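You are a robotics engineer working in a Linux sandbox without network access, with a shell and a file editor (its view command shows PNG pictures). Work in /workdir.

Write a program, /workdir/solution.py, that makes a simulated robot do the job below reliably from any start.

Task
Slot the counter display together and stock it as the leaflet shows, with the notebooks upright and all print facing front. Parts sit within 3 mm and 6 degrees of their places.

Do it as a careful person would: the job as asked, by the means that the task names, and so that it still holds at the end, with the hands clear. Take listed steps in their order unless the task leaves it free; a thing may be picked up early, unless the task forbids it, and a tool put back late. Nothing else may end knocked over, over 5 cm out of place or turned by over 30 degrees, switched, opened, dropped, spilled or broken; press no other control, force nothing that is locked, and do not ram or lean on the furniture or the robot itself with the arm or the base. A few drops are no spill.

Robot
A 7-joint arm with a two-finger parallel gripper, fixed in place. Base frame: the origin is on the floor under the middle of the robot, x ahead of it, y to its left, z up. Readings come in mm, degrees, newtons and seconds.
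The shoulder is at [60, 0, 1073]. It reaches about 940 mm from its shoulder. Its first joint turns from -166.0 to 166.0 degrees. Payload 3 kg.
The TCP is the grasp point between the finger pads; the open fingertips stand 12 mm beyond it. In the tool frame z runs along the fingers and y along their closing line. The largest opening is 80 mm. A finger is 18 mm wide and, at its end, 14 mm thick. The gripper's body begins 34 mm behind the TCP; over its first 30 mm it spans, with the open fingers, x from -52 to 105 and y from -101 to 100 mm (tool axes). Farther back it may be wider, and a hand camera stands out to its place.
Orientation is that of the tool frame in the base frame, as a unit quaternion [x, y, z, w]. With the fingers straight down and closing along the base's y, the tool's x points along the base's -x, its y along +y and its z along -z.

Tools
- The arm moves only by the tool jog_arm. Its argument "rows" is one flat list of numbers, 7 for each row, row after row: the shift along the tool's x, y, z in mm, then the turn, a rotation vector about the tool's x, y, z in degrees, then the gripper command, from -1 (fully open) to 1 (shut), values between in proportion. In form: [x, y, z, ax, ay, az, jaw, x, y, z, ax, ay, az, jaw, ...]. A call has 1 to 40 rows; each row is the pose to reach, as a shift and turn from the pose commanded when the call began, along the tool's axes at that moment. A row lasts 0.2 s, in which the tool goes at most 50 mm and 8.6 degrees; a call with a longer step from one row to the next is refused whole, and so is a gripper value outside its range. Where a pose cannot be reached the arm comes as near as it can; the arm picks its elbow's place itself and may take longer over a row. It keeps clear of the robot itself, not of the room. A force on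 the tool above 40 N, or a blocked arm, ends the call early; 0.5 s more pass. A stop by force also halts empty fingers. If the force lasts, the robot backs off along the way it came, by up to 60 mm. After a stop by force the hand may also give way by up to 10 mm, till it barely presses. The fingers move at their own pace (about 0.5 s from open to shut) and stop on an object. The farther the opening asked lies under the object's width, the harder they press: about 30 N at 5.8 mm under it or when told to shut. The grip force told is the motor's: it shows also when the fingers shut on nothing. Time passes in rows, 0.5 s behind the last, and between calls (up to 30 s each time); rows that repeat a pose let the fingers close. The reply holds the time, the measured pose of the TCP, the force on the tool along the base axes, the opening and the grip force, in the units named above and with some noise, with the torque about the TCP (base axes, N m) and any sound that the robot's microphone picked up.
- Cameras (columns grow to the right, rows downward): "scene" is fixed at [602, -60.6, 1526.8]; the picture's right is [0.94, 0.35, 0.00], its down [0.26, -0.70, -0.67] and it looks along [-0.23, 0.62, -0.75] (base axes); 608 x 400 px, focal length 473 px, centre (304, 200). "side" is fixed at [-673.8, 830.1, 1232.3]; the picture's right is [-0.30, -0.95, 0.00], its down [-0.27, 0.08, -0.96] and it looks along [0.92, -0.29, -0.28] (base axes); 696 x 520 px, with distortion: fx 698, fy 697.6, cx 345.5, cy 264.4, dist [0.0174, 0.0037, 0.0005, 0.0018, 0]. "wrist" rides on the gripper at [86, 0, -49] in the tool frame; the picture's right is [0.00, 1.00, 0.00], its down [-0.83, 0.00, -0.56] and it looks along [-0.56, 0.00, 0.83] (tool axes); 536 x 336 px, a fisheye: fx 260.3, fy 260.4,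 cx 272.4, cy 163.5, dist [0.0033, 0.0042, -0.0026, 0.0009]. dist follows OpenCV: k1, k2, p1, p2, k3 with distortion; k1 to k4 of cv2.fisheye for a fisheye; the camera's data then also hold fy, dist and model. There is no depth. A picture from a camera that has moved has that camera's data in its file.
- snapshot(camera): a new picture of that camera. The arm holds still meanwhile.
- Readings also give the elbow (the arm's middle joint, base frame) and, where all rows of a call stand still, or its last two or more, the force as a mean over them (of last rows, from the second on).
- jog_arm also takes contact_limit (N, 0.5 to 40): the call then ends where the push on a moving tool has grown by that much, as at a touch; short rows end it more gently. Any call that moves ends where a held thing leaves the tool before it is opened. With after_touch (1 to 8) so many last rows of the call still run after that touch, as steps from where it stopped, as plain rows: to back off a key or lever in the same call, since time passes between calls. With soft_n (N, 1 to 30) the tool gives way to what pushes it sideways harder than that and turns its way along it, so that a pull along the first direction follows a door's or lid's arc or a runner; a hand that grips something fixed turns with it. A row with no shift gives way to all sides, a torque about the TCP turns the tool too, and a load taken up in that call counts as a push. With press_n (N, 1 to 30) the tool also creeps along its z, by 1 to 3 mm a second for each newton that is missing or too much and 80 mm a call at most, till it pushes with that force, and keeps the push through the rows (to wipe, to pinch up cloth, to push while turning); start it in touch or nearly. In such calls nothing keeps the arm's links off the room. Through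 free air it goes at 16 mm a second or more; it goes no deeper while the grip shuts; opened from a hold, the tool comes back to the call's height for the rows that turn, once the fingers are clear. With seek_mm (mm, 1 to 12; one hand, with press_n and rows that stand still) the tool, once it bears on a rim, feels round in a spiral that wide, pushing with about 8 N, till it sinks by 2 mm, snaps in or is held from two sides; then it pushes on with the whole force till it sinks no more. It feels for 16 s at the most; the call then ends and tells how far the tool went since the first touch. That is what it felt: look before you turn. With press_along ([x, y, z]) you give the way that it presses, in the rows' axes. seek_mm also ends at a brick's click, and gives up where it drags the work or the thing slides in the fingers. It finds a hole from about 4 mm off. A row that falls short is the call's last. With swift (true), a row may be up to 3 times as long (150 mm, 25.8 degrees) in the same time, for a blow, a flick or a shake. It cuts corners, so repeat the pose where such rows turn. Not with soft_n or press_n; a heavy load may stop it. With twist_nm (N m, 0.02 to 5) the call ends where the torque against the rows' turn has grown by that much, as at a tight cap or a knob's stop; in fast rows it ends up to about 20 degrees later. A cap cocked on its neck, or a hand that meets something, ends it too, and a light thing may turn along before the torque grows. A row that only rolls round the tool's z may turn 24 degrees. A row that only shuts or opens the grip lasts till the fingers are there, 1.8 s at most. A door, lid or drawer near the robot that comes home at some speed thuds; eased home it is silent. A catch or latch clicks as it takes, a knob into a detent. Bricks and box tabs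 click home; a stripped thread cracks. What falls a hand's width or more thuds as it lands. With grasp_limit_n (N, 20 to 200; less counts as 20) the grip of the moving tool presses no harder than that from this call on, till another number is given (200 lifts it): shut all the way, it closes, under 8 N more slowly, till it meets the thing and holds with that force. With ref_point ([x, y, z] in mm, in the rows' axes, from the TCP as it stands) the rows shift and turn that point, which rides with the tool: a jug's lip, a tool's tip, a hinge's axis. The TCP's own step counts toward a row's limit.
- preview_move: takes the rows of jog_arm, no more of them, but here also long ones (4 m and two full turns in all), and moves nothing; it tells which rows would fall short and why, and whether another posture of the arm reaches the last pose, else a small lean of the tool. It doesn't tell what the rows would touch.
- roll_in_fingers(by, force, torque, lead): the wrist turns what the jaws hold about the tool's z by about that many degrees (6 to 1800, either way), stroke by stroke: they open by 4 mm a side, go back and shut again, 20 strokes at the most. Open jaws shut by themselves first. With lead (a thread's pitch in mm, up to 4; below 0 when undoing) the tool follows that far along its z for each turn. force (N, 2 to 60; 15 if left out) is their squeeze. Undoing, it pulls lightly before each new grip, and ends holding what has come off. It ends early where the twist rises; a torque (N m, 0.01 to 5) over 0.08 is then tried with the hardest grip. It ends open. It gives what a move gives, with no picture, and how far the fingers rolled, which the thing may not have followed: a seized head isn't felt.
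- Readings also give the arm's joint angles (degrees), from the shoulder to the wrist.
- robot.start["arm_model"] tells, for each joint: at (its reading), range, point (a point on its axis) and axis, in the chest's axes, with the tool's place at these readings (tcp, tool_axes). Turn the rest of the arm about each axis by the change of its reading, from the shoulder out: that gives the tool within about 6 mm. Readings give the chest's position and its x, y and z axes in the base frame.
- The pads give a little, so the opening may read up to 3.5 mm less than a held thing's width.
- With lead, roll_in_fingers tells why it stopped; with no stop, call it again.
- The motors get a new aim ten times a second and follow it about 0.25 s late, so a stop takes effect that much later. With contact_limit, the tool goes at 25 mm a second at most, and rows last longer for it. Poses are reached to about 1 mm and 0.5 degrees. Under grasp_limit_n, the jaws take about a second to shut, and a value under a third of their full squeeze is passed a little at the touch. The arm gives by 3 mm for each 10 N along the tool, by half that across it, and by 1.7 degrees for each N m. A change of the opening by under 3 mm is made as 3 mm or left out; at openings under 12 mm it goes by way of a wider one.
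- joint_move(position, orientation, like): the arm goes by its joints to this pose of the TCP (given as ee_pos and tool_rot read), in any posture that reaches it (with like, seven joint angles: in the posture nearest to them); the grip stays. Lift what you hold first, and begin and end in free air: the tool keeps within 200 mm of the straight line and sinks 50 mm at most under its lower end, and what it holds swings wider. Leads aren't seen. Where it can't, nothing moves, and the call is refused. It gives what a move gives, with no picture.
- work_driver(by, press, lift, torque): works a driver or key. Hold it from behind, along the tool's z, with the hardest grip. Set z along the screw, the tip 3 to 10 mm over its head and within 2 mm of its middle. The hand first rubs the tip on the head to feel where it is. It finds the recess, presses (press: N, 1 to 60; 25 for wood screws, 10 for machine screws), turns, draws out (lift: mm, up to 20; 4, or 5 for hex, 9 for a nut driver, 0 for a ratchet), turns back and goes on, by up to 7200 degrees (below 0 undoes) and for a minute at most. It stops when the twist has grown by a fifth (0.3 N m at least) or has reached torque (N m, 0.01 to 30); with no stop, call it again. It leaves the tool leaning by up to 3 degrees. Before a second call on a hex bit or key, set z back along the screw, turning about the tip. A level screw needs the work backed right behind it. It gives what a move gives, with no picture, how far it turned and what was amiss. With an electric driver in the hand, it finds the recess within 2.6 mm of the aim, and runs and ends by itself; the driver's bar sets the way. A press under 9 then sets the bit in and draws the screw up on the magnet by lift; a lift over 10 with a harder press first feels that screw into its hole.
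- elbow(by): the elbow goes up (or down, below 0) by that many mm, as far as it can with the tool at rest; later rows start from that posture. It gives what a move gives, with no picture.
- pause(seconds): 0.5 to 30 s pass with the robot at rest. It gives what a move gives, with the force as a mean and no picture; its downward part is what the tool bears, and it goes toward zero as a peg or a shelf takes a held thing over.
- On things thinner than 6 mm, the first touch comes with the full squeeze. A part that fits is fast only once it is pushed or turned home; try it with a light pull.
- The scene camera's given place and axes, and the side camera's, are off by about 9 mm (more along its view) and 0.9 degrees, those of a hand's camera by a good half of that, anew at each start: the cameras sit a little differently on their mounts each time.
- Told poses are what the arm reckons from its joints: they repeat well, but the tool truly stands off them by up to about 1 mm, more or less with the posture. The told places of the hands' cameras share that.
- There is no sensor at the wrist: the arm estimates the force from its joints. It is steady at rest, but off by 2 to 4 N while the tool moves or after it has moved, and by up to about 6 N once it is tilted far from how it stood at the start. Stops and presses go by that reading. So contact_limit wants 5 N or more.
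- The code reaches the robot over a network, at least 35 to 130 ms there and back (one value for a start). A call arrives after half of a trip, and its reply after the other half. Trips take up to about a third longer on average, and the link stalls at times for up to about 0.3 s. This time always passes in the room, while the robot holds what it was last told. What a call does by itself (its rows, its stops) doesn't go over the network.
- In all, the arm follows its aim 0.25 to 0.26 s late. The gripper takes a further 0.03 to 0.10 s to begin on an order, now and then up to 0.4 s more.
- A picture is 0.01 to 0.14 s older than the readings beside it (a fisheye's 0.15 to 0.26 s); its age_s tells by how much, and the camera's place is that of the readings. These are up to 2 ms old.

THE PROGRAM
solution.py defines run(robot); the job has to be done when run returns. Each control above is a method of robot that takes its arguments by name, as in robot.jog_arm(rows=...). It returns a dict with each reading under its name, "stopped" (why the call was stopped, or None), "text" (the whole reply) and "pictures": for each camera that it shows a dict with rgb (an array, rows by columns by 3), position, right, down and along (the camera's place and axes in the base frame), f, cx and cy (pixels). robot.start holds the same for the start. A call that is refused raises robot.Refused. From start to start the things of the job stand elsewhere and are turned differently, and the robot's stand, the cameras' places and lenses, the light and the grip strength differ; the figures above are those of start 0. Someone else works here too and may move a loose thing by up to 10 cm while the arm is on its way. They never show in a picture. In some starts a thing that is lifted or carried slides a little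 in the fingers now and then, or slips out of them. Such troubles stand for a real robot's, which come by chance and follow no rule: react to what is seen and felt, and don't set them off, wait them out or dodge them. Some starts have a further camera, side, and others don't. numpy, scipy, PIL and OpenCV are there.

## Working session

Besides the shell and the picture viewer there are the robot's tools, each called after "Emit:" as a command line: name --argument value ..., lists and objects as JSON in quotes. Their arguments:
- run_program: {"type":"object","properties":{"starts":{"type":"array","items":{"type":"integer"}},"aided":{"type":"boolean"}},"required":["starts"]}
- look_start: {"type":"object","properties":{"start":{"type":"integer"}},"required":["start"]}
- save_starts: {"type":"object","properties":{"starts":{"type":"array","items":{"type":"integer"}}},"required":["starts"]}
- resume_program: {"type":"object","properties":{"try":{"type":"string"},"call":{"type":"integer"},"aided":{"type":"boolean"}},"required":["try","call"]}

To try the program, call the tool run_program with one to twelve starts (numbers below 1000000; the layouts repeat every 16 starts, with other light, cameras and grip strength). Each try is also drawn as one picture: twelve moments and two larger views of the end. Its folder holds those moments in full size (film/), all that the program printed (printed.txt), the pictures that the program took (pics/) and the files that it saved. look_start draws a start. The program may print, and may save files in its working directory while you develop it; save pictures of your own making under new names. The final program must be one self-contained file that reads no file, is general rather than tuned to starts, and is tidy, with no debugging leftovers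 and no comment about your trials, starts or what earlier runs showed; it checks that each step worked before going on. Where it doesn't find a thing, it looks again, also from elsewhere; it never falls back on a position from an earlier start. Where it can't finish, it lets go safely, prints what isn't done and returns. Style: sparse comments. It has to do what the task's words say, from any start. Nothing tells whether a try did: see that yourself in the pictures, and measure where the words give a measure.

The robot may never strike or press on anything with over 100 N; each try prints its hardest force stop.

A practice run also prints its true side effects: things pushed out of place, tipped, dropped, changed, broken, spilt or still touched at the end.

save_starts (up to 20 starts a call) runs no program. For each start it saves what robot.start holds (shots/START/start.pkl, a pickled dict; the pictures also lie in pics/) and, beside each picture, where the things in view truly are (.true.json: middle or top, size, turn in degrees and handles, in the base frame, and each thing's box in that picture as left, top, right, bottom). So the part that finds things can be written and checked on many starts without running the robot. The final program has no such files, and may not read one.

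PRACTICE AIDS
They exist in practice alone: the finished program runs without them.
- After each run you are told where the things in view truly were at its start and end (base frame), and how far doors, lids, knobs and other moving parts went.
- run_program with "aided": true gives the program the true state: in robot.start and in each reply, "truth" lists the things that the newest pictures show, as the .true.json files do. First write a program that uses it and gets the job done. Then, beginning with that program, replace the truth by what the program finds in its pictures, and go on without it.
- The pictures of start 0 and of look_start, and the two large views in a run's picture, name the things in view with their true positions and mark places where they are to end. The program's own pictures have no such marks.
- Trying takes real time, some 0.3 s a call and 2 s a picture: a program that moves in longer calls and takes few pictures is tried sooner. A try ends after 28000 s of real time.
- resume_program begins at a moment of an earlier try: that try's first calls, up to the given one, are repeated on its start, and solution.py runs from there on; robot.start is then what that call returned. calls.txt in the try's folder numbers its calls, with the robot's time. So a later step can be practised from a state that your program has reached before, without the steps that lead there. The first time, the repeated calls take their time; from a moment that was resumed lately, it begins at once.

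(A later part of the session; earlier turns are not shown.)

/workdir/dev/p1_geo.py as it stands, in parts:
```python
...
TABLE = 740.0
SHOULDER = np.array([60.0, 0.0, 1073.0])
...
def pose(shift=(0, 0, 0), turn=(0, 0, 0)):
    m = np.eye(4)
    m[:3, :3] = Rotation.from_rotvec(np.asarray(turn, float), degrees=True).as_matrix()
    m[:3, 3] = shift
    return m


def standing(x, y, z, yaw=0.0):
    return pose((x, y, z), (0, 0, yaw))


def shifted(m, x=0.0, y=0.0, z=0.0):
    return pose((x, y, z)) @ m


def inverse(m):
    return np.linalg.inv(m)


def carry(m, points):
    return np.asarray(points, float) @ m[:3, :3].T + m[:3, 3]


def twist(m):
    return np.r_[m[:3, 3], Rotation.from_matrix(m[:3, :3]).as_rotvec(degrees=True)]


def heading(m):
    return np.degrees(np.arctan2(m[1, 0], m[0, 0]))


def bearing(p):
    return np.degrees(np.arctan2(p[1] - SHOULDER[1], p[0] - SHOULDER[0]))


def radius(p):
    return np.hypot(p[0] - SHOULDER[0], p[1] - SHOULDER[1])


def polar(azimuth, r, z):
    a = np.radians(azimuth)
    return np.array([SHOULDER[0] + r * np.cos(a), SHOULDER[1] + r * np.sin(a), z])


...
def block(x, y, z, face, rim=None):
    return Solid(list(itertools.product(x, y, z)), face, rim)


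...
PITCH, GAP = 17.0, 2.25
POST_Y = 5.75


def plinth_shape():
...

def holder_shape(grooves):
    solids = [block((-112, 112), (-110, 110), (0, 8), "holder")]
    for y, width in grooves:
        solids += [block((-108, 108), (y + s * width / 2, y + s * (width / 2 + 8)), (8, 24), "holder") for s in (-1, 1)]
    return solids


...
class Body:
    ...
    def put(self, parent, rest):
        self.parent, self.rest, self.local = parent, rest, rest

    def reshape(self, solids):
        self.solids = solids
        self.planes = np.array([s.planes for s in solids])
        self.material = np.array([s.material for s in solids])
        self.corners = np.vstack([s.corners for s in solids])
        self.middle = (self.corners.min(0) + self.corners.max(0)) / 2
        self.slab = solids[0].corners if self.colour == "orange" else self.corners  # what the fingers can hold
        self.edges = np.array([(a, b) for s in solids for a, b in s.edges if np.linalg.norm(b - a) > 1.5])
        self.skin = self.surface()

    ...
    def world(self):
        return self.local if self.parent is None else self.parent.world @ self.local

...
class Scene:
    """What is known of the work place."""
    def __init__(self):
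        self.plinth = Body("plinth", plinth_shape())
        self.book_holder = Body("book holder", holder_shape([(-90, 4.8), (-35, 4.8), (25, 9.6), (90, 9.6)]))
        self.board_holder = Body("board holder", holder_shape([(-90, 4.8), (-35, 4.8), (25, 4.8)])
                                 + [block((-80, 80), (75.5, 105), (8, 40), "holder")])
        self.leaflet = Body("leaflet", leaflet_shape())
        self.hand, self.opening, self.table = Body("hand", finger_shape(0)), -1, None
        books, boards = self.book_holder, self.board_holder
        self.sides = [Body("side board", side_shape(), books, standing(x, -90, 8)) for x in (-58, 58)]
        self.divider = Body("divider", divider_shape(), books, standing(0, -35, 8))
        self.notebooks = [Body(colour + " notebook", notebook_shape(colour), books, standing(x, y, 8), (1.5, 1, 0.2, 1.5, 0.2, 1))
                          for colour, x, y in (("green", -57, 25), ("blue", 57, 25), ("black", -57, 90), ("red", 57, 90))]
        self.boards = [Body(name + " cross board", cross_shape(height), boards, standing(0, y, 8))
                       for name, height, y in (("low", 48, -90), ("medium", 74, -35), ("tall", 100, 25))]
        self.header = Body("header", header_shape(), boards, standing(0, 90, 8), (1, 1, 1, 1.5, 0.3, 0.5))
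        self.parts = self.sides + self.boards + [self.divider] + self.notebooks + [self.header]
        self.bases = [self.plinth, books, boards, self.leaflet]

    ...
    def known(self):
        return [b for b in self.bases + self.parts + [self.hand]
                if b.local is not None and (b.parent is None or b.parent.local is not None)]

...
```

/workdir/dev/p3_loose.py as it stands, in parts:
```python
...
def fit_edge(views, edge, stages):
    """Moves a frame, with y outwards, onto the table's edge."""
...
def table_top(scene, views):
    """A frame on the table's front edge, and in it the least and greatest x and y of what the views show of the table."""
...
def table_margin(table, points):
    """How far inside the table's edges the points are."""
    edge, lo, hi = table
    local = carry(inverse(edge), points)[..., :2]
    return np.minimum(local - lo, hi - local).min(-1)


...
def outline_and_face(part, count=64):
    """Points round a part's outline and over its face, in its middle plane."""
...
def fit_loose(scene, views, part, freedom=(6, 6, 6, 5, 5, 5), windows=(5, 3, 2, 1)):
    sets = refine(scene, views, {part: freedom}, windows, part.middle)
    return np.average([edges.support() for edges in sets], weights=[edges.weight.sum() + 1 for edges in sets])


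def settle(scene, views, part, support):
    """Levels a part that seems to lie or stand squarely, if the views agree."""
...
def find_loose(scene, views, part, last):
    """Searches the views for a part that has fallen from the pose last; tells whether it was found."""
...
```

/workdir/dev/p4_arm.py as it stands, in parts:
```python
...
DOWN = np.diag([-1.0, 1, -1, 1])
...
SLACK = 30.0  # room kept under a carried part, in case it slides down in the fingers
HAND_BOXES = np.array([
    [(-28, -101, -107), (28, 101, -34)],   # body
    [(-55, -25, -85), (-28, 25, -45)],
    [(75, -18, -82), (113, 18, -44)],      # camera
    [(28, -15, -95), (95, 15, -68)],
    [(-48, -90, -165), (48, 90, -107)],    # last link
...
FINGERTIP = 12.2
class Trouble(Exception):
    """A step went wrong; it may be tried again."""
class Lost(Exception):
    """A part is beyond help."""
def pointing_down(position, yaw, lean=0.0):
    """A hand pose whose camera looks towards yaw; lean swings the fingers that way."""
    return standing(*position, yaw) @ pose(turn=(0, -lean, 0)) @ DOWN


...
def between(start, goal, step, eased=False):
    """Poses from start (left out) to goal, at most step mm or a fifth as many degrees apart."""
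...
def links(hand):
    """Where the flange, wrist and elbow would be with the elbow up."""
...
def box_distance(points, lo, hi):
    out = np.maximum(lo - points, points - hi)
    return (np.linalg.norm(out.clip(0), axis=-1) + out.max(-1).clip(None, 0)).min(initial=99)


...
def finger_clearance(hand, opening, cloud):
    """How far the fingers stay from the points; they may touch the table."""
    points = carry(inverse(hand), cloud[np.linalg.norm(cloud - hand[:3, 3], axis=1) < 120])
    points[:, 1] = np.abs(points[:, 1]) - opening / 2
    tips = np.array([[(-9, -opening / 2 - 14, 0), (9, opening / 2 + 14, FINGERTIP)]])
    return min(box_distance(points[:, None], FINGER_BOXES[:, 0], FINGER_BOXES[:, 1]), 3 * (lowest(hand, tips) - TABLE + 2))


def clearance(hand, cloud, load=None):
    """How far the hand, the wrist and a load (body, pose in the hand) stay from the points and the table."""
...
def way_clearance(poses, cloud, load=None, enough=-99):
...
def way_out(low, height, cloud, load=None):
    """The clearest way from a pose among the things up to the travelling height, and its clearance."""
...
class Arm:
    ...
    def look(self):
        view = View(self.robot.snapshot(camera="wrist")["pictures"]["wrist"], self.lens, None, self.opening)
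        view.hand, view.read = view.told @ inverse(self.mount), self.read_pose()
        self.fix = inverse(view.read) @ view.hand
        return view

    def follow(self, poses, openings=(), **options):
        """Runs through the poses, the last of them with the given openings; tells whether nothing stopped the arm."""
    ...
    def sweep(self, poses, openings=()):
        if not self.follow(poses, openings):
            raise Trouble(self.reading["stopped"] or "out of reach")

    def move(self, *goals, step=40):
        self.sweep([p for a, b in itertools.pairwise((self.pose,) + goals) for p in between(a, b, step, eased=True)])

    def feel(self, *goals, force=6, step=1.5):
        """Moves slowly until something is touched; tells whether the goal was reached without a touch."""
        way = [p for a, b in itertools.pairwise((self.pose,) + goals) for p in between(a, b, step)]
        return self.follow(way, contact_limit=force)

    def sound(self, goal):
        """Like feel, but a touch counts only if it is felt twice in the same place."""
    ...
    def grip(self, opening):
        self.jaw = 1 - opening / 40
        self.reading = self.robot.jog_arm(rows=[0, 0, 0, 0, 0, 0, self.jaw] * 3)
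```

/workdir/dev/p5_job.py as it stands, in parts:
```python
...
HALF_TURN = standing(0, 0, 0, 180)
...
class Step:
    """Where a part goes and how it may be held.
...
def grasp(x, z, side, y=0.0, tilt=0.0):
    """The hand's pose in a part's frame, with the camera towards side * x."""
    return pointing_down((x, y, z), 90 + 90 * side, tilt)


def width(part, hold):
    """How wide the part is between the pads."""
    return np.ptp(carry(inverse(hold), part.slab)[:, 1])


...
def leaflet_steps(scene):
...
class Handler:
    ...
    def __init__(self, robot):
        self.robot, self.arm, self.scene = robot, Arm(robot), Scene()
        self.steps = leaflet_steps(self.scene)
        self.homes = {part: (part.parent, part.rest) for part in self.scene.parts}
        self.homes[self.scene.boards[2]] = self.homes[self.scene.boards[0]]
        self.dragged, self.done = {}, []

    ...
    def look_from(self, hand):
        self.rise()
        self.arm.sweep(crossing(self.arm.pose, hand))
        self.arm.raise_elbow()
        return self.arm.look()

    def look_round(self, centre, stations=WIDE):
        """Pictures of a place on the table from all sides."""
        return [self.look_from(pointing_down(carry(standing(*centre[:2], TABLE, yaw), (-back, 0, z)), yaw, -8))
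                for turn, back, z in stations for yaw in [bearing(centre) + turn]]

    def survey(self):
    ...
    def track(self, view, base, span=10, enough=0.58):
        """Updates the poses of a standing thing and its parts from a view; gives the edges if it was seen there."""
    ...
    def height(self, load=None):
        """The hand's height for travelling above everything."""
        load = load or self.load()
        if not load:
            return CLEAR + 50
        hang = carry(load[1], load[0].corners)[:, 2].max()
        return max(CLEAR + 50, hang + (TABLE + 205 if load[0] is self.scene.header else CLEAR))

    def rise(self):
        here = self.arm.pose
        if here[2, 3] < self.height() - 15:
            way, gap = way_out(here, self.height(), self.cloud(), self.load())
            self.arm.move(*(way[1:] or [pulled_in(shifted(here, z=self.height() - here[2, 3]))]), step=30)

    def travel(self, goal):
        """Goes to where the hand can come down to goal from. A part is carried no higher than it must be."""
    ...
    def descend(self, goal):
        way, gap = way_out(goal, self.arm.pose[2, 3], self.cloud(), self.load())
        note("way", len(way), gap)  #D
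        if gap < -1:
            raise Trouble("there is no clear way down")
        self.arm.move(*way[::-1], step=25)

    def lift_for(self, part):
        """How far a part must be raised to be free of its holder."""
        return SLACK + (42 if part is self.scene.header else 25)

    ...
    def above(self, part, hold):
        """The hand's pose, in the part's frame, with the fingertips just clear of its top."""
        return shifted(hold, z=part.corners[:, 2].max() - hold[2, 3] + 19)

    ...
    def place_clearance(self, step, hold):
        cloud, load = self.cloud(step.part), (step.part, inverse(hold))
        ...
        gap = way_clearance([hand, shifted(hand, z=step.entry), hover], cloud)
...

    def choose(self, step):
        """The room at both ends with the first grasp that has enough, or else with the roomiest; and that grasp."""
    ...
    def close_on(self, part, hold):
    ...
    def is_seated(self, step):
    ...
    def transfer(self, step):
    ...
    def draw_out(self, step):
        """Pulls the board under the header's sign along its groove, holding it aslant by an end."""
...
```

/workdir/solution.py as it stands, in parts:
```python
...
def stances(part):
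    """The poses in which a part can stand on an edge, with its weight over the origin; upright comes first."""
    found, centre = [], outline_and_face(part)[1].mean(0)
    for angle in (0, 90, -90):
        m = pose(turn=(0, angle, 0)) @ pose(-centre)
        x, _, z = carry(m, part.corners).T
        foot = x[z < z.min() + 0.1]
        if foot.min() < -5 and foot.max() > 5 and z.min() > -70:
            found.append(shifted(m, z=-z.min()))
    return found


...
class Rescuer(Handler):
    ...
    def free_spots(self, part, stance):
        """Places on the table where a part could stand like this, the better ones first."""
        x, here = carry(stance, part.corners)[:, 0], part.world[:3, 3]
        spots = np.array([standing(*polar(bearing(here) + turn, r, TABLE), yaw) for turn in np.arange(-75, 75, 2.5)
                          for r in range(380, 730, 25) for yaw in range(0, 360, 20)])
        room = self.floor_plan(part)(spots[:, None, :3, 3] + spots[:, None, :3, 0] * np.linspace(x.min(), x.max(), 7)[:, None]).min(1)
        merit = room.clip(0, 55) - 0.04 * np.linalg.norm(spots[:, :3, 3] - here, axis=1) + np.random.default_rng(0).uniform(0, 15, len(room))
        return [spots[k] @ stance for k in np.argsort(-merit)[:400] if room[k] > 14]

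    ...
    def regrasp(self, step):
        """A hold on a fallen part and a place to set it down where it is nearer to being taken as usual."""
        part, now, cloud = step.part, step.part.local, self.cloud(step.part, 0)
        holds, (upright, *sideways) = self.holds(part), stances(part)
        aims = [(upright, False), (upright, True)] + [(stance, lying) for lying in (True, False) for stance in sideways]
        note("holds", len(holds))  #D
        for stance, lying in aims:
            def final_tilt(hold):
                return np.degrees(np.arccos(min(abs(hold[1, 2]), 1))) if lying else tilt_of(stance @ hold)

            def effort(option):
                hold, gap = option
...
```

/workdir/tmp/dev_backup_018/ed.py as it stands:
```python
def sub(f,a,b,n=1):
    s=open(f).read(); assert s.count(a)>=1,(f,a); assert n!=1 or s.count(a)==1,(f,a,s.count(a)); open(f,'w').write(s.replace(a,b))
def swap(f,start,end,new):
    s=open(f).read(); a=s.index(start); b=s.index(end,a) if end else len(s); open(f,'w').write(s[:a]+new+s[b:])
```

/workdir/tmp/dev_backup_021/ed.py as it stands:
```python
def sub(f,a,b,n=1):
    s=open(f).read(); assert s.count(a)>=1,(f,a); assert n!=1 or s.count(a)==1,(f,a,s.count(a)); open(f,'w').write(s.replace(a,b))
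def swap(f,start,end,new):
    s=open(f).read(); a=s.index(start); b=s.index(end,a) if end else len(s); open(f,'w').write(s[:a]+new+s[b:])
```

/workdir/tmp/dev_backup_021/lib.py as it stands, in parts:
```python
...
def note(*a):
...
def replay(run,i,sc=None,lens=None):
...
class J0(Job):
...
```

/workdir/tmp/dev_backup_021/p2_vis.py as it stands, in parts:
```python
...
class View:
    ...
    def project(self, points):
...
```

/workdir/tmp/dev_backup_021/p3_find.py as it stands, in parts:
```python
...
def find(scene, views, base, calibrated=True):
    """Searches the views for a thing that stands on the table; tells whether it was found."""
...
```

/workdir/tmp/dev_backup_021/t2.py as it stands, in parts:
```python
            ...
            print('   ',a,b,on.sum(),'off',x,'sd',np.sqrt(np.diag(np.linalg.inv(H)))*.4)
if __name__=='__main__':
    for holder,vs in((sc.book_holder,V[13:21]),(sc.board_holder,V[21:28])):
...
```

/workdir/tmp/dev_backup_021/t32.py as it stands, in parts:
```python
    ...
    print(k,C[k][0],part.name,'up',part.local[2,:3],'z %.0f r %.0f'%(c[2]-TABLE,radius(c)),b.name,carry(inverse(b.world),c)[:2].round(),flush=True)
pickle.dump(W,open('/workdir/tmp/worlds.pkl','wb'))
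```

```bash
cd /workdir/dev; python - <<'EOF'
from ed import *
sub('p1_geo.py','''        self.slab = solids[0].corners if self.colour == "orange" else self.corners  # what the fingers can hold
''','''        self.slab = self.corners  # what the fingers can hold
''')
sub('p1_geo.py','''        self.parts = self.sides + self.boards''','''        self.header.slab = self.header.solids[0].corners
        for book in self.notebooks:
            book.slab = block((-38.1, 38.1), (-4.05, 4.05), (0, 127), "pages").corners
        self.parts = self.sides + self.boards''')
sub('p1_geo.py','''books, boards = self.book_holder, self.board_holder
''','''books, boards = self.book_holder, self.board_holder
''')
EOF
cat > p6_rescue.py <<'EOF'


# ---------------------------------------------------------------- picking up a fallen part

STEEPEST = 68.0
LEDGE = 6.0  # a pad ends so far behind the TCP, and the finger steps back there


def tilt_of(hand):
    return np.degrees(np.arccos(np.clip(-hand[2, 2], -1, 1)))


def weight_centre(part):
    return outline_and_face(part)[1].mean(0)


def on_table(part, m):
    return shifted(m, z=TABLE - carry(m, part.corners)[:, 2].min())


def laid_flat(part, m):
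    """The pose in which a part would lie on the table below m."""
    level = pose(carry(m, part.middle), np.degrees(np.cross(m[:3, 1] * np.sign(m[2, 1]), (0, 0, 1))))
    return on_table(part, level @ pose(-carry(m, part.middle)) @ m)


def glide(part, start, goal, step):
    """The poses of a part that slides from start to goal at one height."""
    a, b = carry(start, part.middle), carry(goal, part.middle)
    turn = heading(goal @ inverse(start))
    count = int(max(np.linalg.norm((b - a)[:2]), 2 * abs(turn)) / step) + 1
    return [standing(*a + (b - a) * (share, share, 0), turn * share) @ pose(-a) @ start for share in np.linspace(0, 1, count + 1)]


def overlaps(bodies, points):
    for body in bodies:
        local = carry(inverse(body.world), points)
        local = local[((local > body.corners.min(0)) & (local < body.corners.max(0))).all(1)]
        if (np.einsum("ni,spi->nsp", local, body.planes[..., :3]) + body.planes[..., 3] < 0).all(2).any():
            return True
    return False


def stances(part):
    """The poses in which a part can stand on an edge, with its weight over the origin; upright comes first."""
    found = []
    for angle in (0, 90, -90):
        m = pose(turn=(0, angle, 0)) @ pose(-weight_centre(part))
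        x, _, z = carry(m, part.corners).T
        foot = x[z < z.min() + 0.1]
        if foot.min() < -5 and foot.max() > 5 and z.min() > -70:
            found.append((angle, shifted(m, z=-z.min())))
    return found


def face_holds(part):
    """Holds on a part's faces, from all round its outline."""
    holds, (_, face) = [], outline_and_face(part, 400)
    for angle, side in itertools.product(range(0, 360, 15), (1, -1)):
        turn = pose(turn=(0, angle, 0)) @ grasp(0, 0, side)
        if tilt_of(part.world @ turn) > STEEPEST:
            continue
        flat, skin = (carry(inverse(turn), points) for points in (face, part.skin))
        away = flat - flat[:, None]
        depth = np.where(np.abs(away[..., 0]) < 30, -away[..., 2], 0).max(1)
        covered = ((np.abs(away[..., 0]) < 10) & (np.abs(away[..., 2] - 2) < 10)).sum(1)
        spots = np.flatnonzero((depth < 26) & (covered > 0.6 * covered.max()))
        chosen = []
        for k in sorted(spots, key=lambda k: np.linalg.norm(flat[k] - flat.mean(0))):
            if all(np.linalg.norm(flat[k] - flat[j]) > 22 or flat[k, 2] < flat[j, 2] - 9 for j in chosen):
                if box_distance((skin - flat[k])[:, None], HAND_BOXES[:, 0], HAND_BOXES[:, 1]) > 4:
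                    chosen.append(k)
        holds += [shifted(turn, *face[k]) for k in chosen]
    return holds


def edge_holds(part):
    """Holds across a part, on two edges, with the fingertips level with its lower face or a little beyond."""
    (lo, hi), (outline, _) = (part.slab.min(0), part.slab.max(0)), outline_and_face(part, 400)
    across, along = (0, 2) if (hi - lo)[0] < (hi - lo)[2] else (2, 0)
    if (hi - lo)[across] > 77:
        return []
    rims = [outline[np.abs(outline[:, across] - end) < 1.2, along] for end in (outline[:, across].min(), outline[:, across].max())]
    first, last = max(rim.min() for rim in rims) + 9, min(rim.max() for rim in rims) - 9
    holds = []
    for at, side, beyond in itertools.product(np.linspace(first, last, int((last - first) / 15) + 2), (1, -1), (4, -0.6)):
        hold = pose((lo + hi) / 2)
        hold[:3, 1], hold[:3, 2] = side * np.eye(3)[across], (0, -np.sign(part.world[2, 1]), 0)
        hold[:3, 0], hold[along, 3] = np.cross(hold[:3, 1], hold[:3, 2]), at
        holds.append(hold @ pose((0, 0, (hi - lo)[1] / 2 + beyond - FINGERTIP)))
    return holds


def press_holds(part):
    """Ways to set both fingertips on a lying part round its weight's centre: the hand's pose on it and the opening."""
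    up, centre, size, holds = np.sign(part.world[2, 1]), weight_centre(part), np.ptp(part.slab, axis=0)
    face = cKDTree(outline_and_face(part, 400)[1])
    for axis, side, tilt, x, z in itertools.product((0, 2), (1, -1), (0, 25, -25, 45, -45), (0, 25, -25, 50, -50), (0, 12, -12)):
        opening, line = np.clip(0.55 * size[axis] - 20, 0, 70), side * np.eye(3)[axis]
        hold = pose(centre + (x, up * size[1] / 2, z))
        hold[:3, :3] = np.c_[np.cross(line, (0, -up, 0)), line, (0, -up, 0)]
        tips = centre + (x, 0, z) + np.outer((-1, 1), line * (opening / 2 + 7))
        hold = hold @ pose(turn=(0, tilt, 0)) @ pose((9 * np.sign(tilt), 0, -FINGERTIP))
        if face.query(tips)[0].max() < 5 and abs(x) < 0.3 * size[0] and tilt_of(part.world @ hold) < 50:
            holds.append((abs(tilt) + tilt_of(part.world @ hold) + abs(x) + 2 * abs(z) - opening / 2, hold, opening))
    return [option[1:] for option in sorted(holds, key=lambda option: option[0])]


def backed(part, hold):
    """A hold drawn back until the fingertips are clear of the part."""
    x, _, z = carry(inverse(hold), part.skin).T
    return hold @ pose((0, 0, z[np.abs(x) < 12].min() - FINGERTIP - 10))


def scoop_way(part, roll, side):
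    """For a part that juts over the table's edge: the way of a rolled hand that lifts its top on the ledge behind
    one pad, until the part lies between the pads; the openings for the last poses, and the hold that results."""
    up, (_, front, _), (_, back, top) = np.sign(part.world[2, 1]), part.slab.min(0), part.slab.max(0)
    rim = part.slab[part.slab[:, 2] > top - 0.1, 0]
    hold = grasp((rim.min() + rim.max()) / 2, top - 4 - LEDGE, side, (front + back) / 2)
    heel = np.array([0, up * (up * part.corners[part.corners[:, 2] < 5, 1]).min(), 0])
    rest = (hold[0, 3], front if up > 0 else back, top - 4)
    angles = np.linspace(0, 90 - roll - np.degrees(np.arcsin(part.world[2, 2])), int(top / 5) + 8)
    raised = [part.world @ pose(heel, (-up * angle, 0, 0)) @ pose(-heel) for angle in angles]
    last = raised[-1] @ hold
    from_ledge = 40 * np.sign(last[2, 1]) * last[:3, 1] + LEDGE * last[:3, 2]
    arc = [shifted(last, *carry(m, rest) + from_ledge - last[:3, 3]) for m in raised[:-2]]
    under = shifted(arc[0], z=-4)
    outside = shifted(under, *10 * part.world[:3, 2])
    closing = [shifted(last, *(arc[-1] - last)[:3, 3] * share) for share in np.linspace(0.9, 0, 10)]
    way = [outside @ pose((0, 0, -45)), *between(outside @ pose((0, 0, -45)), outside, 6), *between(outside, under, 3), *arc, *closing]
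    return way, np.linspace(80, back - front + 14, 11)[1:], hold


class Rescuer(Handler):
    """Brings a part that has slipped out of the fingers into a pose where it can be taken as usual."""

    def recheck(self, views):
        """Updates the bases that the views show well; tells whether they all stood where they were."""
        unmoved = True
        for base in self.scene.bases[:3]:
            before = base.world[:3, 3]
            view = min(views, key=lambda v: np.linalg.norm(v.project(before) - v.centre))
            if np.linalg.norm(view.project(before) - view.centre) < 130 and not self.track(view, base, enough=0.5):
                find(self.scene, views, base)
            unmoved &= np.linalg.norm(base.world[:3, 3] - before) < 6
        return unmoved

    def find_fallen(self, part):
        last = self.arm.last_held if part.local is None else part.world
        part.put(None, None)
        centre = carry(last, part.middle)
        for turn, out in ((0, 0), (0, -110), (14, 0), (-14, 0), (0, 110)):
            spot = polar(bearing(centre) + turn, radius(centre) + out, TABLE)
            self.views = self.look_round(spot)
            self.recheck(self.views)
            if find_loose(self.scene, self.views, part, shifted(last, *(spot - centre)[:2])):
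                found = carry(part.world, part.middle)
                if np.linalg.norm((found - spot)[:2]) > 70:
                    self.views = self.look_round(found)
                    settle(self.scene, self.views, part, fit_loose(self.scene, self.views, part))
                return
        raise Lost(f"the {part.name} has fallen and is nowhere to be seen")

    def survey_edge(self):
        """Measures the table's front edge from above the table, where its side does not show."""
        edge, lo, hi = self.scene.table
        views = [self.look_from(edge @ pointing_down((x, -70, 340), -90 + turn, -25)) for x, turn in ((-250, -90), (100, 90), (350, 90))]
        self.scene.table = fit_edge(views, edge, ((9, 1, 3), (2, 0.3, 2))), lo, hi
        note("edge", twist(inverse(edge) @ self.scene.table[0]), carry(inverse(self.scene.table[0]), SHOULDER)[1], heading(self.scene.table[0]))  #D

    def come_to(self, goal):
        self.travel(goal)
        if not self.recheck([self.arm.look()]):
            raise Trouble("something has been moved")
        self.descend(goal)

    # ------------------------------------------------------------ room

    def loose_opening(self, part, hold):
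        return min(width(part, hold) + 16, 80)

    def hold_clearance(self, part, hold, cloud):
        """The room for the open hand as it comes to a hold or leaves it."""
        hands, opening = [part.world @ h for h in (hold, backed(part, hold))], self.loose_opening(part, hold)
        gap = min(2 * finger_clearance(hand, opening, cloud) + 2 for hand in hands)
        return min(gap, way_clearance(hands, cloud, enough=0)) if gap > 0 else gap

    def way_free(self, part, hold):
        cloud, load = self.cloud(part), (part, inverse(hold))
        lifted = shifted(part.world @ hold, z=self.lift_for(part))
        return (way_clearance([part.world @ hold, lifted], cloud) > 1 and way_out(lifted, self.height(load), cloud, load)[1] > -1
                and way_out(part.world @ backed(part, hold), self.height(), cloud)[1] > 1)

    def pick_clearance(self, part, hold):
        gap = super().pick_clearance(part, hold)
        return gap if part.parent else min(gap, self.hold_clearance(part, hold, self.cloud(part, 0)))

    def floor_plan(self, part):
        """A function that tells how far points are from other things, seen from above."""
        tree = cKDTree(self.cloud(part, 0)[:, :2])
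        return lambda points: tree.query(points[..., :2])[0]

    def free_spots(self, part, stance):
        """Places on the table where a part could stand like this, the better ones first."""
        x, here = carry(stance, part.corners)[:, 0], self.arm.pose[:3, 3]
        spots = np.array([standing(*polar(bearing(here) + turn, r, TABLE), yaw) for turn in np.arange(-75, 75, 2.5)
                          for r in range(380, 730, 25) for yaw in range(0, 360, 20)])
        points = spots[:, None, :3, 3] + spots[:, None, :3, 0] * np.linspace(x.min(), x.max(), 7)[:, None]
        room = np.minimum(self.floor_plan(part)(points), table_margin(self.scene.table, points) - 50).min(1)
        merit = room.clip(0, 55) - 0.04 * np.linalg.norm(spots[:, :3, 3] - here, axis=1) + np.random.default_rng(0).uniform(0, 15, len(room))
        return [spots[k] @ stance for k in np.argsort(-merit)[:400] if room[k] > 14]

    def edge_spots(self, part, up):
        """Places where a part could lie, with the face towards up * y on top, and be scooped from the table's edge."""
        (edge, lo, hi), room, top, spots = self.scene.table, self.floor_plan(part), part.slab[:, 2].max(), []
        overhang = min(top - weight_centre(part)[2] - 8, 24)
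        for x in np.arange(lo[0] + 140, hi[0] - 140, 20):
            spot = on_table(part, edge @ pose((x, overhang - top, 0), (-90, 0, 0)) @ standing(0, 0, 0, 90 + 90 * up))
            gap = room(carry(spot, part.skin)).min()
            if gap > 5:
                spots.append((min(gap, 30) - abs(radius(carry(edge, (x, 0, 0))) - 540) / 8, spot))
        return [spot for _, spot in sorted(spots, key=lambda option: -option[0]) if self.supposing(part, spot, self.scoop_plan, part)]

    @staticmethod
    def supposing(part, where, test, *arguments):
        """What test gives with the part at where."""
        parent, local, part.parent, part.local = part.parent, part.local, None, where
        result = test(*arguments)
        part.parent, part.local = parent, local
        return result

    # ------------------------------------------------------------ taking it up and setting it down

    def take(self, part, hold):
        if part.parent:
            return super().take(part, hold)
        arm = self.arm
        arm.grip(self.loose_opening(part, hold))
        self.come_to(part.world @ backed(part, hold))
        views = self.views + [arm.look()]
        before = part.local  #D
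        settle(self.scene, views, part, fit_loose(self.scene, views, part, (2, 2, 2, 2, 2, 2), (3, 2, 1)))
        note("close", twist(inverse(before) @ part.local), fit_loose(self.scene, views[-1:], part, np.zeros(6), (1,)))  #D
        arm.move(part.world @ backed(part, hold), step=10)
        if not arm.feel(part.world @ hold, force=7, step=2) and np.linalg.norm((arm.pose - part.world @ hold)[:3, 3]) > 2:
            arm.move(part.world @ backed(part, hold), step=10)
            raise Trouble(f"the fingers met something at the {part.name}")
        self.close_on(part, hold)

    def homeward(self, part, turn=np.eye(4)):
        holder, rest = self.homes[part]
        if part is self.scene.header:
            return Step(part, holder, rest @ turn, 32, (0, 10), [])
        return Step(part, holder, rest @ turn, 16, (0, -4.4 - part.corners[:, 1].max()), [], "slot")

    def destinations(self, step):
        """Kinds of places for a part, the more useful first: for each, which holds suit it and the places."""
        part = step.part

        def upright_in(stance):
            return lambda hold: abs(hold[1, 1]) > 0.9 and tilt_of(stance @ hold) < STEEPEST

        yield upright_in(np.eye(4)), lambda: [self.homeward(part, turn) for turn in (np.eye(4), HALF_TURN)]
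        for angle, stance in stances(part)[:1]:
            yield upright_in(stance), lambda: (m for m in self.free_spots(part, stance) if self.supposing(part, m, self.choose, step)[0] > 3)
        for up in (1, -1):
            yield lambda hold: -up * hold[1, 2] > 0.9, lambda: self.edge_spots(part, up)
        for angle, stance in stances(part)[1:]:
            yield upright_in(stance), lambda: self.free_spots(part, stance)

    def fits(self, part, hold, place):
        """Whether the hand can bring the part to a place, which is a step or a pose on the table."""
        if isinstance(place, Step):
            return self.place_clearance(place, hold) > 1.5
        place = shifted(place, z=self.overreach(place @ hold))
        return self.supposing(part, place, lambda: self.hold_clearance(part, hold, self.cloud(part, 0)) > 3 and self.way_free(part, hold))

    @staticmethod
    def overreach(hand):
        """How far the fingertips of a hand that points down would reach into the table."""
        return max(TABLE + 0.6 + FINGERTIP - hand[2, 3], 0)

    def place_for(self, step, holds):
        """The first of the holds that suits the most useful kind of place, and such a place."""
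        part = step.part
        for suits, places in self.destinations(step):
            usable = list(itertools.islice((h for h in holds if suits(h) and (part.parent or self.way_free(part, h))), 10))
            for place, hold in itertools.product(itertools.islice(places(), 12) if usable else (), usable):
                if self.fits(part, hold, place):
                    return hold, place

    def regrasp_plan(self, step):
        part, cloud, options = step.part, self.cloud(step.part, 0), []
        for hold in face_holds(part) + edge_holds(part):
            gap = self.hold_clearance(part, hold, cloud) if tilt_of(part.world @ hold) < STEEPEST else 0
            lever = np.linalg.norm((hold[:3, 3] - weight_centre(part))[::2])
            tilts = tilt_of(part.world @ hold) ** 2 + min(tilt_of(hold), 90) ** 2
            options += [(tilts / 2500 + lever / 100 - min(gap, 6) / 8 - hold[1, 2] * (hold[1, 3] - part.middle[1]) / 8, hold)] * int(gap > 1.5)
        plan = self.place_for(step, [hold for _, hold in sorted(options, key=lambda option: option[0])])
        return plan and plan[:1]

    def regrasp(self, part, hold):
        self.take(part, hold)
        self.arm.move(shifted(self.arm.pose, z=self.lift_for(part)), step=8)

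    def put_down(self, step):
        """Sets the held part down where it can be taken again."""
        arm, part = self.arm, step.part
        hold, place = self.place_for(step, [inverse(part.local)]) or (None, self.homeward(part))
        if isinstance(place, Step):
            return self.place(place)
        self.come_to(shifted(place @ hold, z=SLACK + 10))
        if width(part, hold) > 20:
            arm.feel(shifted(place @ hold, z=self.overreach(place @ hold) + 0.5), step=3)
        else:
            arm.sound(shifted(place @ hold, z=-5))
        note("down", twist(inverse(place) @ arm.pose @ part.local), arm.reading["wrist_force"])  #D
        arm.held = None
        arm.grip(self.loose_opening(part, hold))
        part.put(None, place)
        arm.move(arm.pose @ inverse(hold) @ backed(part, hold), step=8)

    # ------------------------------------------------------------ a part that lies flat

    def scoop_plan(self, part):
        lying, cloud = inverse(self.scene.table[0]) @ part.world, self.cloud(part, 0) + (0, 0, 25)
        overhang = carry(lying, grasp(0, part.slab[:, 2].max(), 1)[:3, 3])[1]
        if lying[1, 2] < 0.985 or lying[2, 3] > 10 or not 12 < overhang < 45:
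            return None
        for roll, side in itertools.product((35, 28) if overhang > 19 else (28,), (1, -1)):
            way, openings, hold = scoop_way(part, roll, side)
            hands = [shifted(hand, z=25) for hand in way[:-10:4]]  # beyond the edge the hand may go below the table's top
            if (min(finger_clearance(hand, 80, cloud) for hand in hands) > 2 and way_clearance(hands, cloud, enough=3) > 3
                    and way_out(way[0], self.height(), cloud)[1] > 3):
                return way, openings, hold

    def scoop(self, part, way, openings, hold):
        arm = self.arm
        arm.grip(80)
        self.come_to(way[0])
        arm.look()
        note("scoop", arm.reading["joint angles"], arm.reading["elbow"], links(arm.pose)[2], radius(way[0][:3, 3]))  #D
        arm.sweep(way[1:], openings)
        arm.look()  #D
        part.put(None, way[-1] @ inverse(hold))
        self.close_on(part, hold)
        arm.move(shifted(arm.pose, z=self.lift_for(part)), step=8)

    def glides_freely(self, part, goal):
        others, face = [b for b in self.scene.known() if b not in (part, self.scene.hand)], outline_and_face(part, 400)[1]
        way = glide(part, part.world, goal, 8)[1:] + [goal]
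        return not any(overlaps(others, carry(shifted(m, z=1.5), face)) for m in way[::-1])

    def slide_goals(self, step):
        """Where a lying part could be slid to: the table's edge, or else a place from which it can get further."""
        part, now = step.part, step.part.world
        up, centre, flat = np.sign(now[2, 1]), weight_centre(part), laid_flat(part, now)
        spots = self.edge_spots(part, up)

        def edge_goals():
            return (spot for spot in spots if self.glides_freely(part, spot))

        if abs((now - flat)[2, 3]) < 3 and abs(now[2, 1]) > 0.99:
            yield from edge_goals()
        base = min(self.scene.bases[:3], key=lambda base: np.linalg.norm(base.world[:3, 3] - carry(now, centre)))
        for distance, turn in itertools.product((30, 60, 90, 130, 180, 240), range(0, 360, 30)):
            shift = distance * (base.world @ standing(0, 0, 0, turn))[:3, 0]
            goal = shifted(flat, *shift)
            if not self.glides_freely(part, goal):
                goal = shifted(now, *shift)
                x, y, _ = np.abs(carry(inverse(base.world) @ goal, centre))
                if base is self.scene.plinth or turn % 180 or max(x, y) > 98 or not self.glides_freely(part, goal):
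                    continue
            if table_margin(self.scene.table, carry(goal, centre)) > 35 and self.supposing(
                    part, goal, lambda: self.regrasp_plan(step) or goal[2, 3] < TABLE + 9 and any(True for _ in edge_goals())):
                yield goal

    def slide_plan(self, step):
        part, cloud = step.part, self.cloud(step.part, 0)
        holds = [(hold, opening) for hold, opening in press_holds(part) if clearance(part.world @ hold, cloud) > 2]
        for goal in itertools.islice(self.slide_goals(step) if holds else (), 12):
            way = glide(part, part.world, goal, 30) + [goal]
            for hold, opening in holds:
                hands = [m @ hold for m in way]
                if (table_margin(self.scene.table, carry(goal @ hold, (0, 0, FINGERTIP))) > 4 and way_clearance(hands, cloud, enough=2) > 2
                        and min(finger_clearance(shifted(hand, z=3), opening, cloud) for hand in hands) > 1
                        and all(way_out(shifted(hand, z=20), self.height(), cloud)[1] > 1 for hand in (hands[0], hands[-1]))):
                    return hold, opening, goal

    def slide(self, part, hold, opening, goal):
        """Drags a lying part along under the fingertips."""
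        arm, start = self.arm, part.world
        arm.grip(opening)
        self.come_to(shifted(start @ hold, z=20))
        arm.look()
        arm.feel(shifted(start @ hold, z=1), step=3)
        way = [m @ hold for m in glide(part, start, goal, 2 if abs((goal - start)[2, 3]) > 5 else 4)]
        for stretch in [way[:1] * 6] + [way[k:k + 25] for k in range(0, len(way), 25)]:
            here = arm.pose
            if not arm.follow([shifted(hand, z=(here - hand)[2, 3]) for hand in stretch], press_n=6, press_along=(-here[2, :3]).tolist()):
                break
            note("slid", arm.reading["ee_pos"], arm.reading["wrist_force"])  #D
        part.put(None, arm.pose @ inverse(hold))
        arm.move(shifted(arm.pose, z=20), step=6)

    # ------------------------------------------------------------ the rescue

    def is_ready(self, step):
        """Whether a fallen part can be taken as usual; one that stands in a groove counts as its holder's again."""
        part = step.part
        if tilt_of(part.world @ DOWN) > 40:
            return False
        for (holder, rest), turn in itertools.product(self.homes.values(), (np.eye(4), HALF_TURN)):
            local = inverse(holder.world) @ part.world
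            seat = standing(local[0, 3], rest[1, 3], 8) @ turn
            off = twist(inverse(seat) @ local)
            if abs(local[0, 3]) < 100 and np.abs(off[:3]).max() < 3 and np.abs(off[3:]).max() < 6:
                part.put(holder, seat)
                part.local = local
                return True
        return self.choose(step)[0] > 1.5

    def rescue(self, step):
        part = step.part
        self.find_fallen(part)
        if self.is_ready(step):
            note("plan", "ready", part.parent and part.parent.name, part.world[2, :3])  #D
            return
        if not self.tried:
            self.survey_edge()
        tactics = [(self.scoop, lambda: self.scoop_plan(part)), (self.regrasp, lambda: self.regrasp_plan(step)),
                   (self.slide, lambda: self.slide_plan(step))]
        for action, planner in sorted(tactics, key=lambda tactic: self.tried.count((part, tactic[0])) // 3):
            plan = planner()
            if plan:
                note("plan", action.__name__, part.world[2, :3], carry(part.world, part.middle), twist(plan[0]) if action != self.scoop else "")  #D
                self.tried.append((part, action))
                return action(part, *plan)
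        raise Lost(f"the {part.name} has fallen where the fingers cannot take it")
EOF
cat > p7_run.py <<'EOF'


# ---------------------------------------------------------------- the job

class Job(Rescuer):
    def retry(self, action, *arguments):
        for tries_left in range(7, -1, -1):
            try:
                return action(*arguments)
            except Trouble as trouble:
                note("trouble", str(trouble))  #D
                if not tries_left:
                    raise

    def recover(self, step):
        """Brings a part that is held badly, or has fallen, to where it can be taken as usual."""
        part, sure = step.part, self.rescued is not step.part
        while self.arm.held or part.parent is None or not sure:
            if sum(other is part for other, _ in self.tried) > 10:
                raise Lost(f"the {part.name} does not stand up")
            if self.arm.held:
                self.put_down(step)
            else:
                self.rescued = part
                self.rescue(step)

    def install(self, step):
        scene, part = self.scene, step.part
        note("=====", part.name, self.arm.reading["t"])  #D
        self.recover(step)
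        if part is scene.boards[2] and part.parent and part.local[1, 3] > 0 and abs(part.local[0, 3]) < 70:
            self.draw_out(step)
        self.transfer(step)
        if not self.is_seated(step):
            note("trouble", "not seated")  #D
        self.done.append(part)

    def put_holders_back(self):
        for holder, where in self.dragged.items():
            if holder is not self.scene.plinth and np.linalg.norm((holder.local - where)[:3, 3]) > 30:
                self.retry(self.drag, holder, where)

    def run(self):
        try:
            self.survey()
            for step in self.steps:
                self.retry(self.install, step)
            self.put_holders_back()
        except (Trouble, Lost) as trouble:
            print("Stopped:", trouble)
        self.rise()
        missing = [step.part.name for step in self.steps if step.part not in self.done]
        if missing:
            print("Not done:", ", ".join(missing))


def run(robot):
    Job(robot).run()
EOF
```

```text
(no output)
```

```bash
cd /workdir/dev; python - <<'EOF'
from ed import *
f='p6_rescue.py'
sub(f,'found.append((angle, shifted(m, z=-z.min())))','found.append(shifted(m, z=-z.min()))')
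sub(f,'for angle, stance in stances(part)[:1]:','for stance in stances(part)[:1]:')
sub(f,'for angle, stance in stances(part)[1:]:','for stance in stances(part)[1:]:')
sub(f,'[:, 0], self.arm.pose[:3, 3]\n','[:, 0], part.world[:3, 3]\n')
swap(f,'    @staticmethod\n    def supposing','    # ------------------------------------------------------------ taking it up','''    def supposing(self, part, where, test, *arguments):
        """What test gives with the part lying loose at where."""
        before = part.parent, part.local, self.arm.held
        part.parent, part.local, self.arm.held = None, where, None
        result = test(*arguments)
        part.parent, part.local, self.arm.held = before
        return result

''')
sub(f,'''        last = self.arm.last_held if part.local is None else part.world
        part.put(None, None)
        centre = carry(last, part.middle)
''','''        expected = part.local is not None
        last = part.world if expected else self.arm.last_held
        centre = carry(last, part.middle)
        self.arm.last_held = last
''')
sub(f,'''            self.views = self.look_round(spot)
            self.recheck(self.views)
''','''            part.put(None, None)
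            self.views = self.look_round(spot)
            self.recheck(self.views)
            if expected:
                part.local, expected = last, False
                support = fit_loose(self.scene, self.views, part)
                note("expected", support, twist(inverse(last) @ part.local))  #D
                if support > 0.72:
                    return settle(self.scene, self.views, part, support)
''')
swap(f,'        for (holder, rest), turn in itertools.product(self.homes.values()','            off = twist(inverse(seat) @ local)','''        for holder, y, turn in itertools.product(self.scene.bases[1:3], GROOVES, (np.eye(4), HALF_TURN)):
            local = inverse(holder.world) @ part.world
            seat = standing(local[0, 3], y, 8) @ turn
''')
swap(f,'    def rescue(self, step):',None,'''    def tactic(self, step):
        """What to do next with a fallen part, and the plan for that. What has been tried often comes last."""
        planners = {self.scoop: self.scoop_plan, self.regrasp: self.regrasp_plan, self.slide: self.slide_plan}
        for action in sorted(planners, key=lambda action: self.tried.count((step, action)) // 3):
            plan = planners[action](step)
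            if plan:
                return action, plan
        raise Lost(f"the {step.part.name} has fallen where the fingers cannot take it")

    def rescue(self, step):
        """Brings a part that is held badly, or has fallen, to where it can be taken as usual."""
        part = step.part
        while sum(other is step for other, _ in self.tried) < 12:
            if self.arm.held:
                self.put_down(step)
            self.find_fallen(part)
            if self.is_ready(step):
                note("plan", "ready", part.parent and part.parent.name, part.world[2, :3])  #D
                return
            if not self.tried:
                self.survey_edge()
            action, plan = self.tactic(step)
            note("plan", action.__name__, part.world[2, :3], carry(part.world, part.middle), twist(plan[0]) if action != self.scoop else "")  #D
            self.tried.append((step, action))
            action(part, *plan)
        raise Lost(f"the {part.name} does not stand up")
''')
sub(f,'def scoop_plan(self, part):\n        lying, cloud','def scoop_plan(self, step):\n        part = step.part\n        lying, cloud')
sub(f,'def edge_spots(self, part, up):','def edge_spots(self, step, up):')
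sub(f,'''        (edge, lo, hi), room, top, spots = self.scene.table, self.floor_plan(part), part.slab[:, 2].max(), []
''','''        part, (edge, lo, hi) = step.part, self.scene.table
        room, top, spots = self.floor_plan(part), part.slab[:, 2].max(), []
''')
sub(f,'self.supposing(part, spot, self.scoop_plan, part)]','self.supposing(part, spot, self.scoop_plan, step)]')
sub(f,'self.edge_spots(part, up)','self.edge_spots(step, up)',2)
sub('p5_job.py','self.dragged, self.done = {}, []','self.dragged, self.done, self.tried, self.views = {}, [], [], []')
sub('p1_geo.py','POST_Y = 5.75\n','POST_Y = 5.75\nGROOVES = -90, -35, 25, 90\n')
sub('p1_geo.py','holder_shape([(-90, 4.8), (-35, 4.8), (25, 9.6), (90, 9.6)])','holder_shape((4.8, 4.8, 9.6, 9.6))')
sub('p1_geo.py','''holder_shape([(-90, 4.8), (-35, 4.8), (25, 4.8)])
                                 + [block''','''holder_shape((4.8, 4.8, 4.8)) + [block''')
sub('p1_geo.py','def holder_shape(grooves):','def holder_shape(widths):')
sub('p1_geo.py','for y, width in grooves:','for y, width in zip(GROOVES, widths):')
f='p7_run.py'
swap(f,'    def recover(self, step):','    def install(','')
sub(f,'        self.recover(step)\n','        if self.arm.held or part.parent is None:\n            self.rescue(step)\n')
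EOF
cat > t33.py <<'EOF'
# offline rescue planning chains on the cached worlds: t33.py ids
from lib import *
import lib,pickle; lib.DEBUG=False
try: TB=pickle.load(open('/workdir/tmp/tables.pkl','rb'))
except Exception: TB={}
def table_of(run):
    if run not in TB:
        sc,v=replay(run,8); L=v.lens; keep=L.local
        sv=[replay(run,j,Scene(),L)[1] for j in range(3)]; L.local=keep
        TB[run]=table_top(sc,sv); pickle.dump(TB,open('/workdir/tmp/tables.pkl','wb'))
    return TB[run]
def job_of(sc):
    class A: held=None
    j=J0(sc); j.arm=A(); j.steps=leaflet_steps(sc); j.done=[]; j.tried=[]; j.dragged={}
    fresh=Scene(); B=fresh.bases
    j.homes={p:(sc.bases[B.index(q.parent)],q.rest) for p,q in zip(sc.parts,fresh.parts)}; j.homes[sc.boards[2]]=j.homes[sc.boards[0]]
    sc.hand.local=None
    return j
def load_world(w):
    sc=Scene(); B=sc.bases+sc.parts
    for b,(p,l,r) in zip(B,w['state']): b.parent=None if p is None else B[p]; b.local=l; b.rest=r
    sc.table=table_of(w['run']); j=job_of(sc); part=B[w['part']]
    return j,[s for s in j.steps if s.part is part][0]
def chain(j,step):
    part=step.part; o=''
    for _ in range(6):
        t=time.time()
        if j.is_ready(step): return o+' READY '+(part.parent.name if part.parent else '')
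        try: action,plan=j.tactic(step)
        except Lost: return o+' LOST %.0fs'%(time.time()-t)
        j.tried.append((step,action)); o+=' '+action.__name__
        if action==j.slide: o+='(%.0f mm, tilt %.0f)'%(np.linalg.norm(carry(plan[2],part.middle)-carry(part.world,part.middle)),tilt_of(part.world@plan[0])); part.put(None,plan[2])
        else:
            hold=plan[-1]; hand=plan[0][-1] if action==j.scoop else part.world@hold
            o+='(w%.0f tilt %.0f r%.0f)'%(width(part,hold),tilt_of(hand),radius(hand[:3,3]))
            j.scene.hand.local=hand; part.put(j.scene.hand,inverse(hold)); j.arm.held=part
            r=j.place_for(step,[hold]); j.arm.held=None; j.scene.hand.local=None
            if not r: return o+' NOWHERE'
            m=r[1].base.world@r[1].seat if isinstance(r[1],Step) else r[1]
            o+='->%s tilt %.0f'%('groove' if isinstance(r[1],Step) else 'flat' if abs(m[2,1])>.9 else 'upright' if m[2,2]>.9 else 'sideways',tilt_of(m@hold)); part.put(None,m)
        o+=' %.0fs;'%(time.time()-t)
    return o+' ...'
if __name__=='__main__':
    W=pickle.load(open('/workdir/tmp/worlds.pkl','rb'))
    ids=range(int(sys.argv[1]),int(sys.argv[2])) if len(sys.argv)>2 else map(int,sys.argv[1].split(','))
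    for k in ids:
        if k in W:
            j,step=load_world(W[k]); print(k,step.part.name,step.part.local[2,:3],end=''); print(chain(j,step),flush=True)
EOF
export OMP_NUM_THREADS=1 OPENBLAS_NUM_THREADS=1; (timeout 560 python t33.py 0 17 > /tmp/a.txt 2>&1 & timeout 560 python t33.py 17 35 > /tmp/b.txt 2>&1; wait); cat /tmp/a.txt /tmp/b.txt
```

```text
0 side board [ 0.23 -0.93  0.29]Traceback (most recent call last):
  File "/workdir/dev/t33.py", line 48, in <module>
    j,step=load_world(W[k]); print(k,step.part.name,step.part.local[2,:3],end=''); print(chain(j,step),flush=True)
                                                                                         ~~~~~^^^^^^^^
  File "/workdir/dev/t33.py", line 29, in chain
    try: action,plan=j.tactic(step)
                     ~~~~~~~~^^^^^^
  File "p6_rescue.py", line 438, in tactic
    plan = planners[action](step)
  File "p6_rescue.py", line 391, in slide_plan
    holds = [(hold, opening) for hold, opening in press_holds(part) if clearance(part.world @ hold, cloud) > 2]
                                                  ~~~~~~~~~~~^^^^^^
  File "p6_rescue.py", line 96, in press_holds
    up, centre, size, holds = np.sign(part.world[2, 1]), weight_centre(part), np.ptp(part.slab, axis=0)
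    ^^^^^^^^^^^^^^^^^^^^^^^
ValueError: not enough values to unpack (expected 4, got 3)
17 side board [ 0.97 -0.   -0.25] regrasp(w4 tilt 45 r622)->upright tilt 60 12s; READY 
18 low cross board [-0.  1.  0.]Traceback (most recent call last):
  File "/workdir/dev/t33.py", line 48, in <module>
    j,step=load_world(W[k]); print(k,step.part.name,step.part.local[2,:3],end=''); print(chain(j,step),flush=True)
                                                                                         ~~~~~^^^^^^^^
  File "/workdir/dev/t33.py", line 29, in chain
    try: action,plan=j.tactic(step)
                     ~~~~~~~~^^^^^^
  File "p6_rescue.py", line 438, in tactic
    plan = planners[action](step)
  File "p6_rescue.py", line 391, in slide_plan
    holds = [(hold, opening) for hold, opening in press_holds(part) if clearance(part.world @ hold, cloud) > 2]
                                                  ~~~~~~~~~~~^^^^^^
  File "p6_rescue.py", line 96, in press_holds
    up, centre, size, holds = np.sign(part.world[2, 1]), weight_centre(part), np.ptp(part.slab, axis=0)
    ^^^^^^^^^^^^^^^^^^^^^^^
ValueError: not enough values to unpack (expected 4, got 3)
```

```bash
cd /workdir/dev; sed -i 's/weight_centre(part), np.ptp(part.slab, axis=0)$/weight_centre(part), np.ptp(part.slab, axis=0), []/' p6_rescue.py
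export OMP_NUM_THREADS=1 OPENBLAS_NUM_THREADS=1; (timeout 570 python t33.py 0 17 > /tmp/a.txt 2>&1 & timeout 570 python t33.py 17 35 > /tmp/b.txt 2>&1; wait); cat /tmp/a.txt /tmp/b.txt
```

```text
0 side board [ 0.23 -0.93  0.29] LOST 2s
1 low cross board [-0.02 -0.88  0.47] LOST 2s
2 medium cross board [-0.   -0.53  0.85] LOST 2s
3 green notebook [ 0.1  -0.88  0.47] LOST 5s
4 header [-0.13  0.94 -0.31] LOST 5s
5 black notebook [-0.79  0.33  0.52] regrasp(w8 tilt 23 r675)->groove tilt 45 3s; READY book holder
6 side board [-1. -0. -0.] regrasp(w4 tilt 45 r440)->sideways tilt 45 3s; regrasp(w4 tilt 30 r701)->groove tilt 60 3s; READY book holder
7 low cross board [-0.  1.  0.] LOST 9s
8 medium cross board [-0. -0.  1.] READY 
11 red notebook [-0.  0.  1.] READY 
13 low cross board [0. 1. 0.] LOST 27s
14 medium cross board [-0.  1.  0.] LOST 19s
15 blue notebook [0.   0.55 0.84] READY 
16 black notebook [-0.  0.  1.] READY 
17 side board [ 0.97 -0.   -0.25] regrasp(w4 tilt 45 r622)->upright tilt 60 12s; READY 
18 low cross board [-0.  1.  0.] LOST 39s
19 medium cross board [0. 1. 0.] LOST 11s
20 blue notebook [0. 0. 1.] READY 
21 header [ 0.    0.99 -0.11] LOST 9s
22 black notebook [0. 0. 1.] READY 
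23 side board [ 0. -0.  1.] READY 
24 low cross board [ 0. -0.  1.] READY 
25 medium cross board [ 0. -1.  0.] LOST 21s
26 blue notebook [ 0.13  0.96 -0.24] LOST 13s
27 red notebook [-0. -1.  0.] LOST 12s
28 side board [-1.  0. -0.] regrasp(w4 tilt 45 r398)->groove tilt 45 2s; READY book holder
29 low cross board [-0. -0.  1.] regrasp(w4 tilt 15 r486)->upright tilt 15 26s; READY 
30 medium cross board [-0.01  1.   -0.09] LOST 58s
31 blue notebook [ 0. -0.  1.] READY 
32 black notebook [ 0.42  0.91 -0.  ] LOST 5s
33 medium cross board [-0. -0.  1.] READY board holder
34 red notebook [-0.  0.  1.] READY 
```

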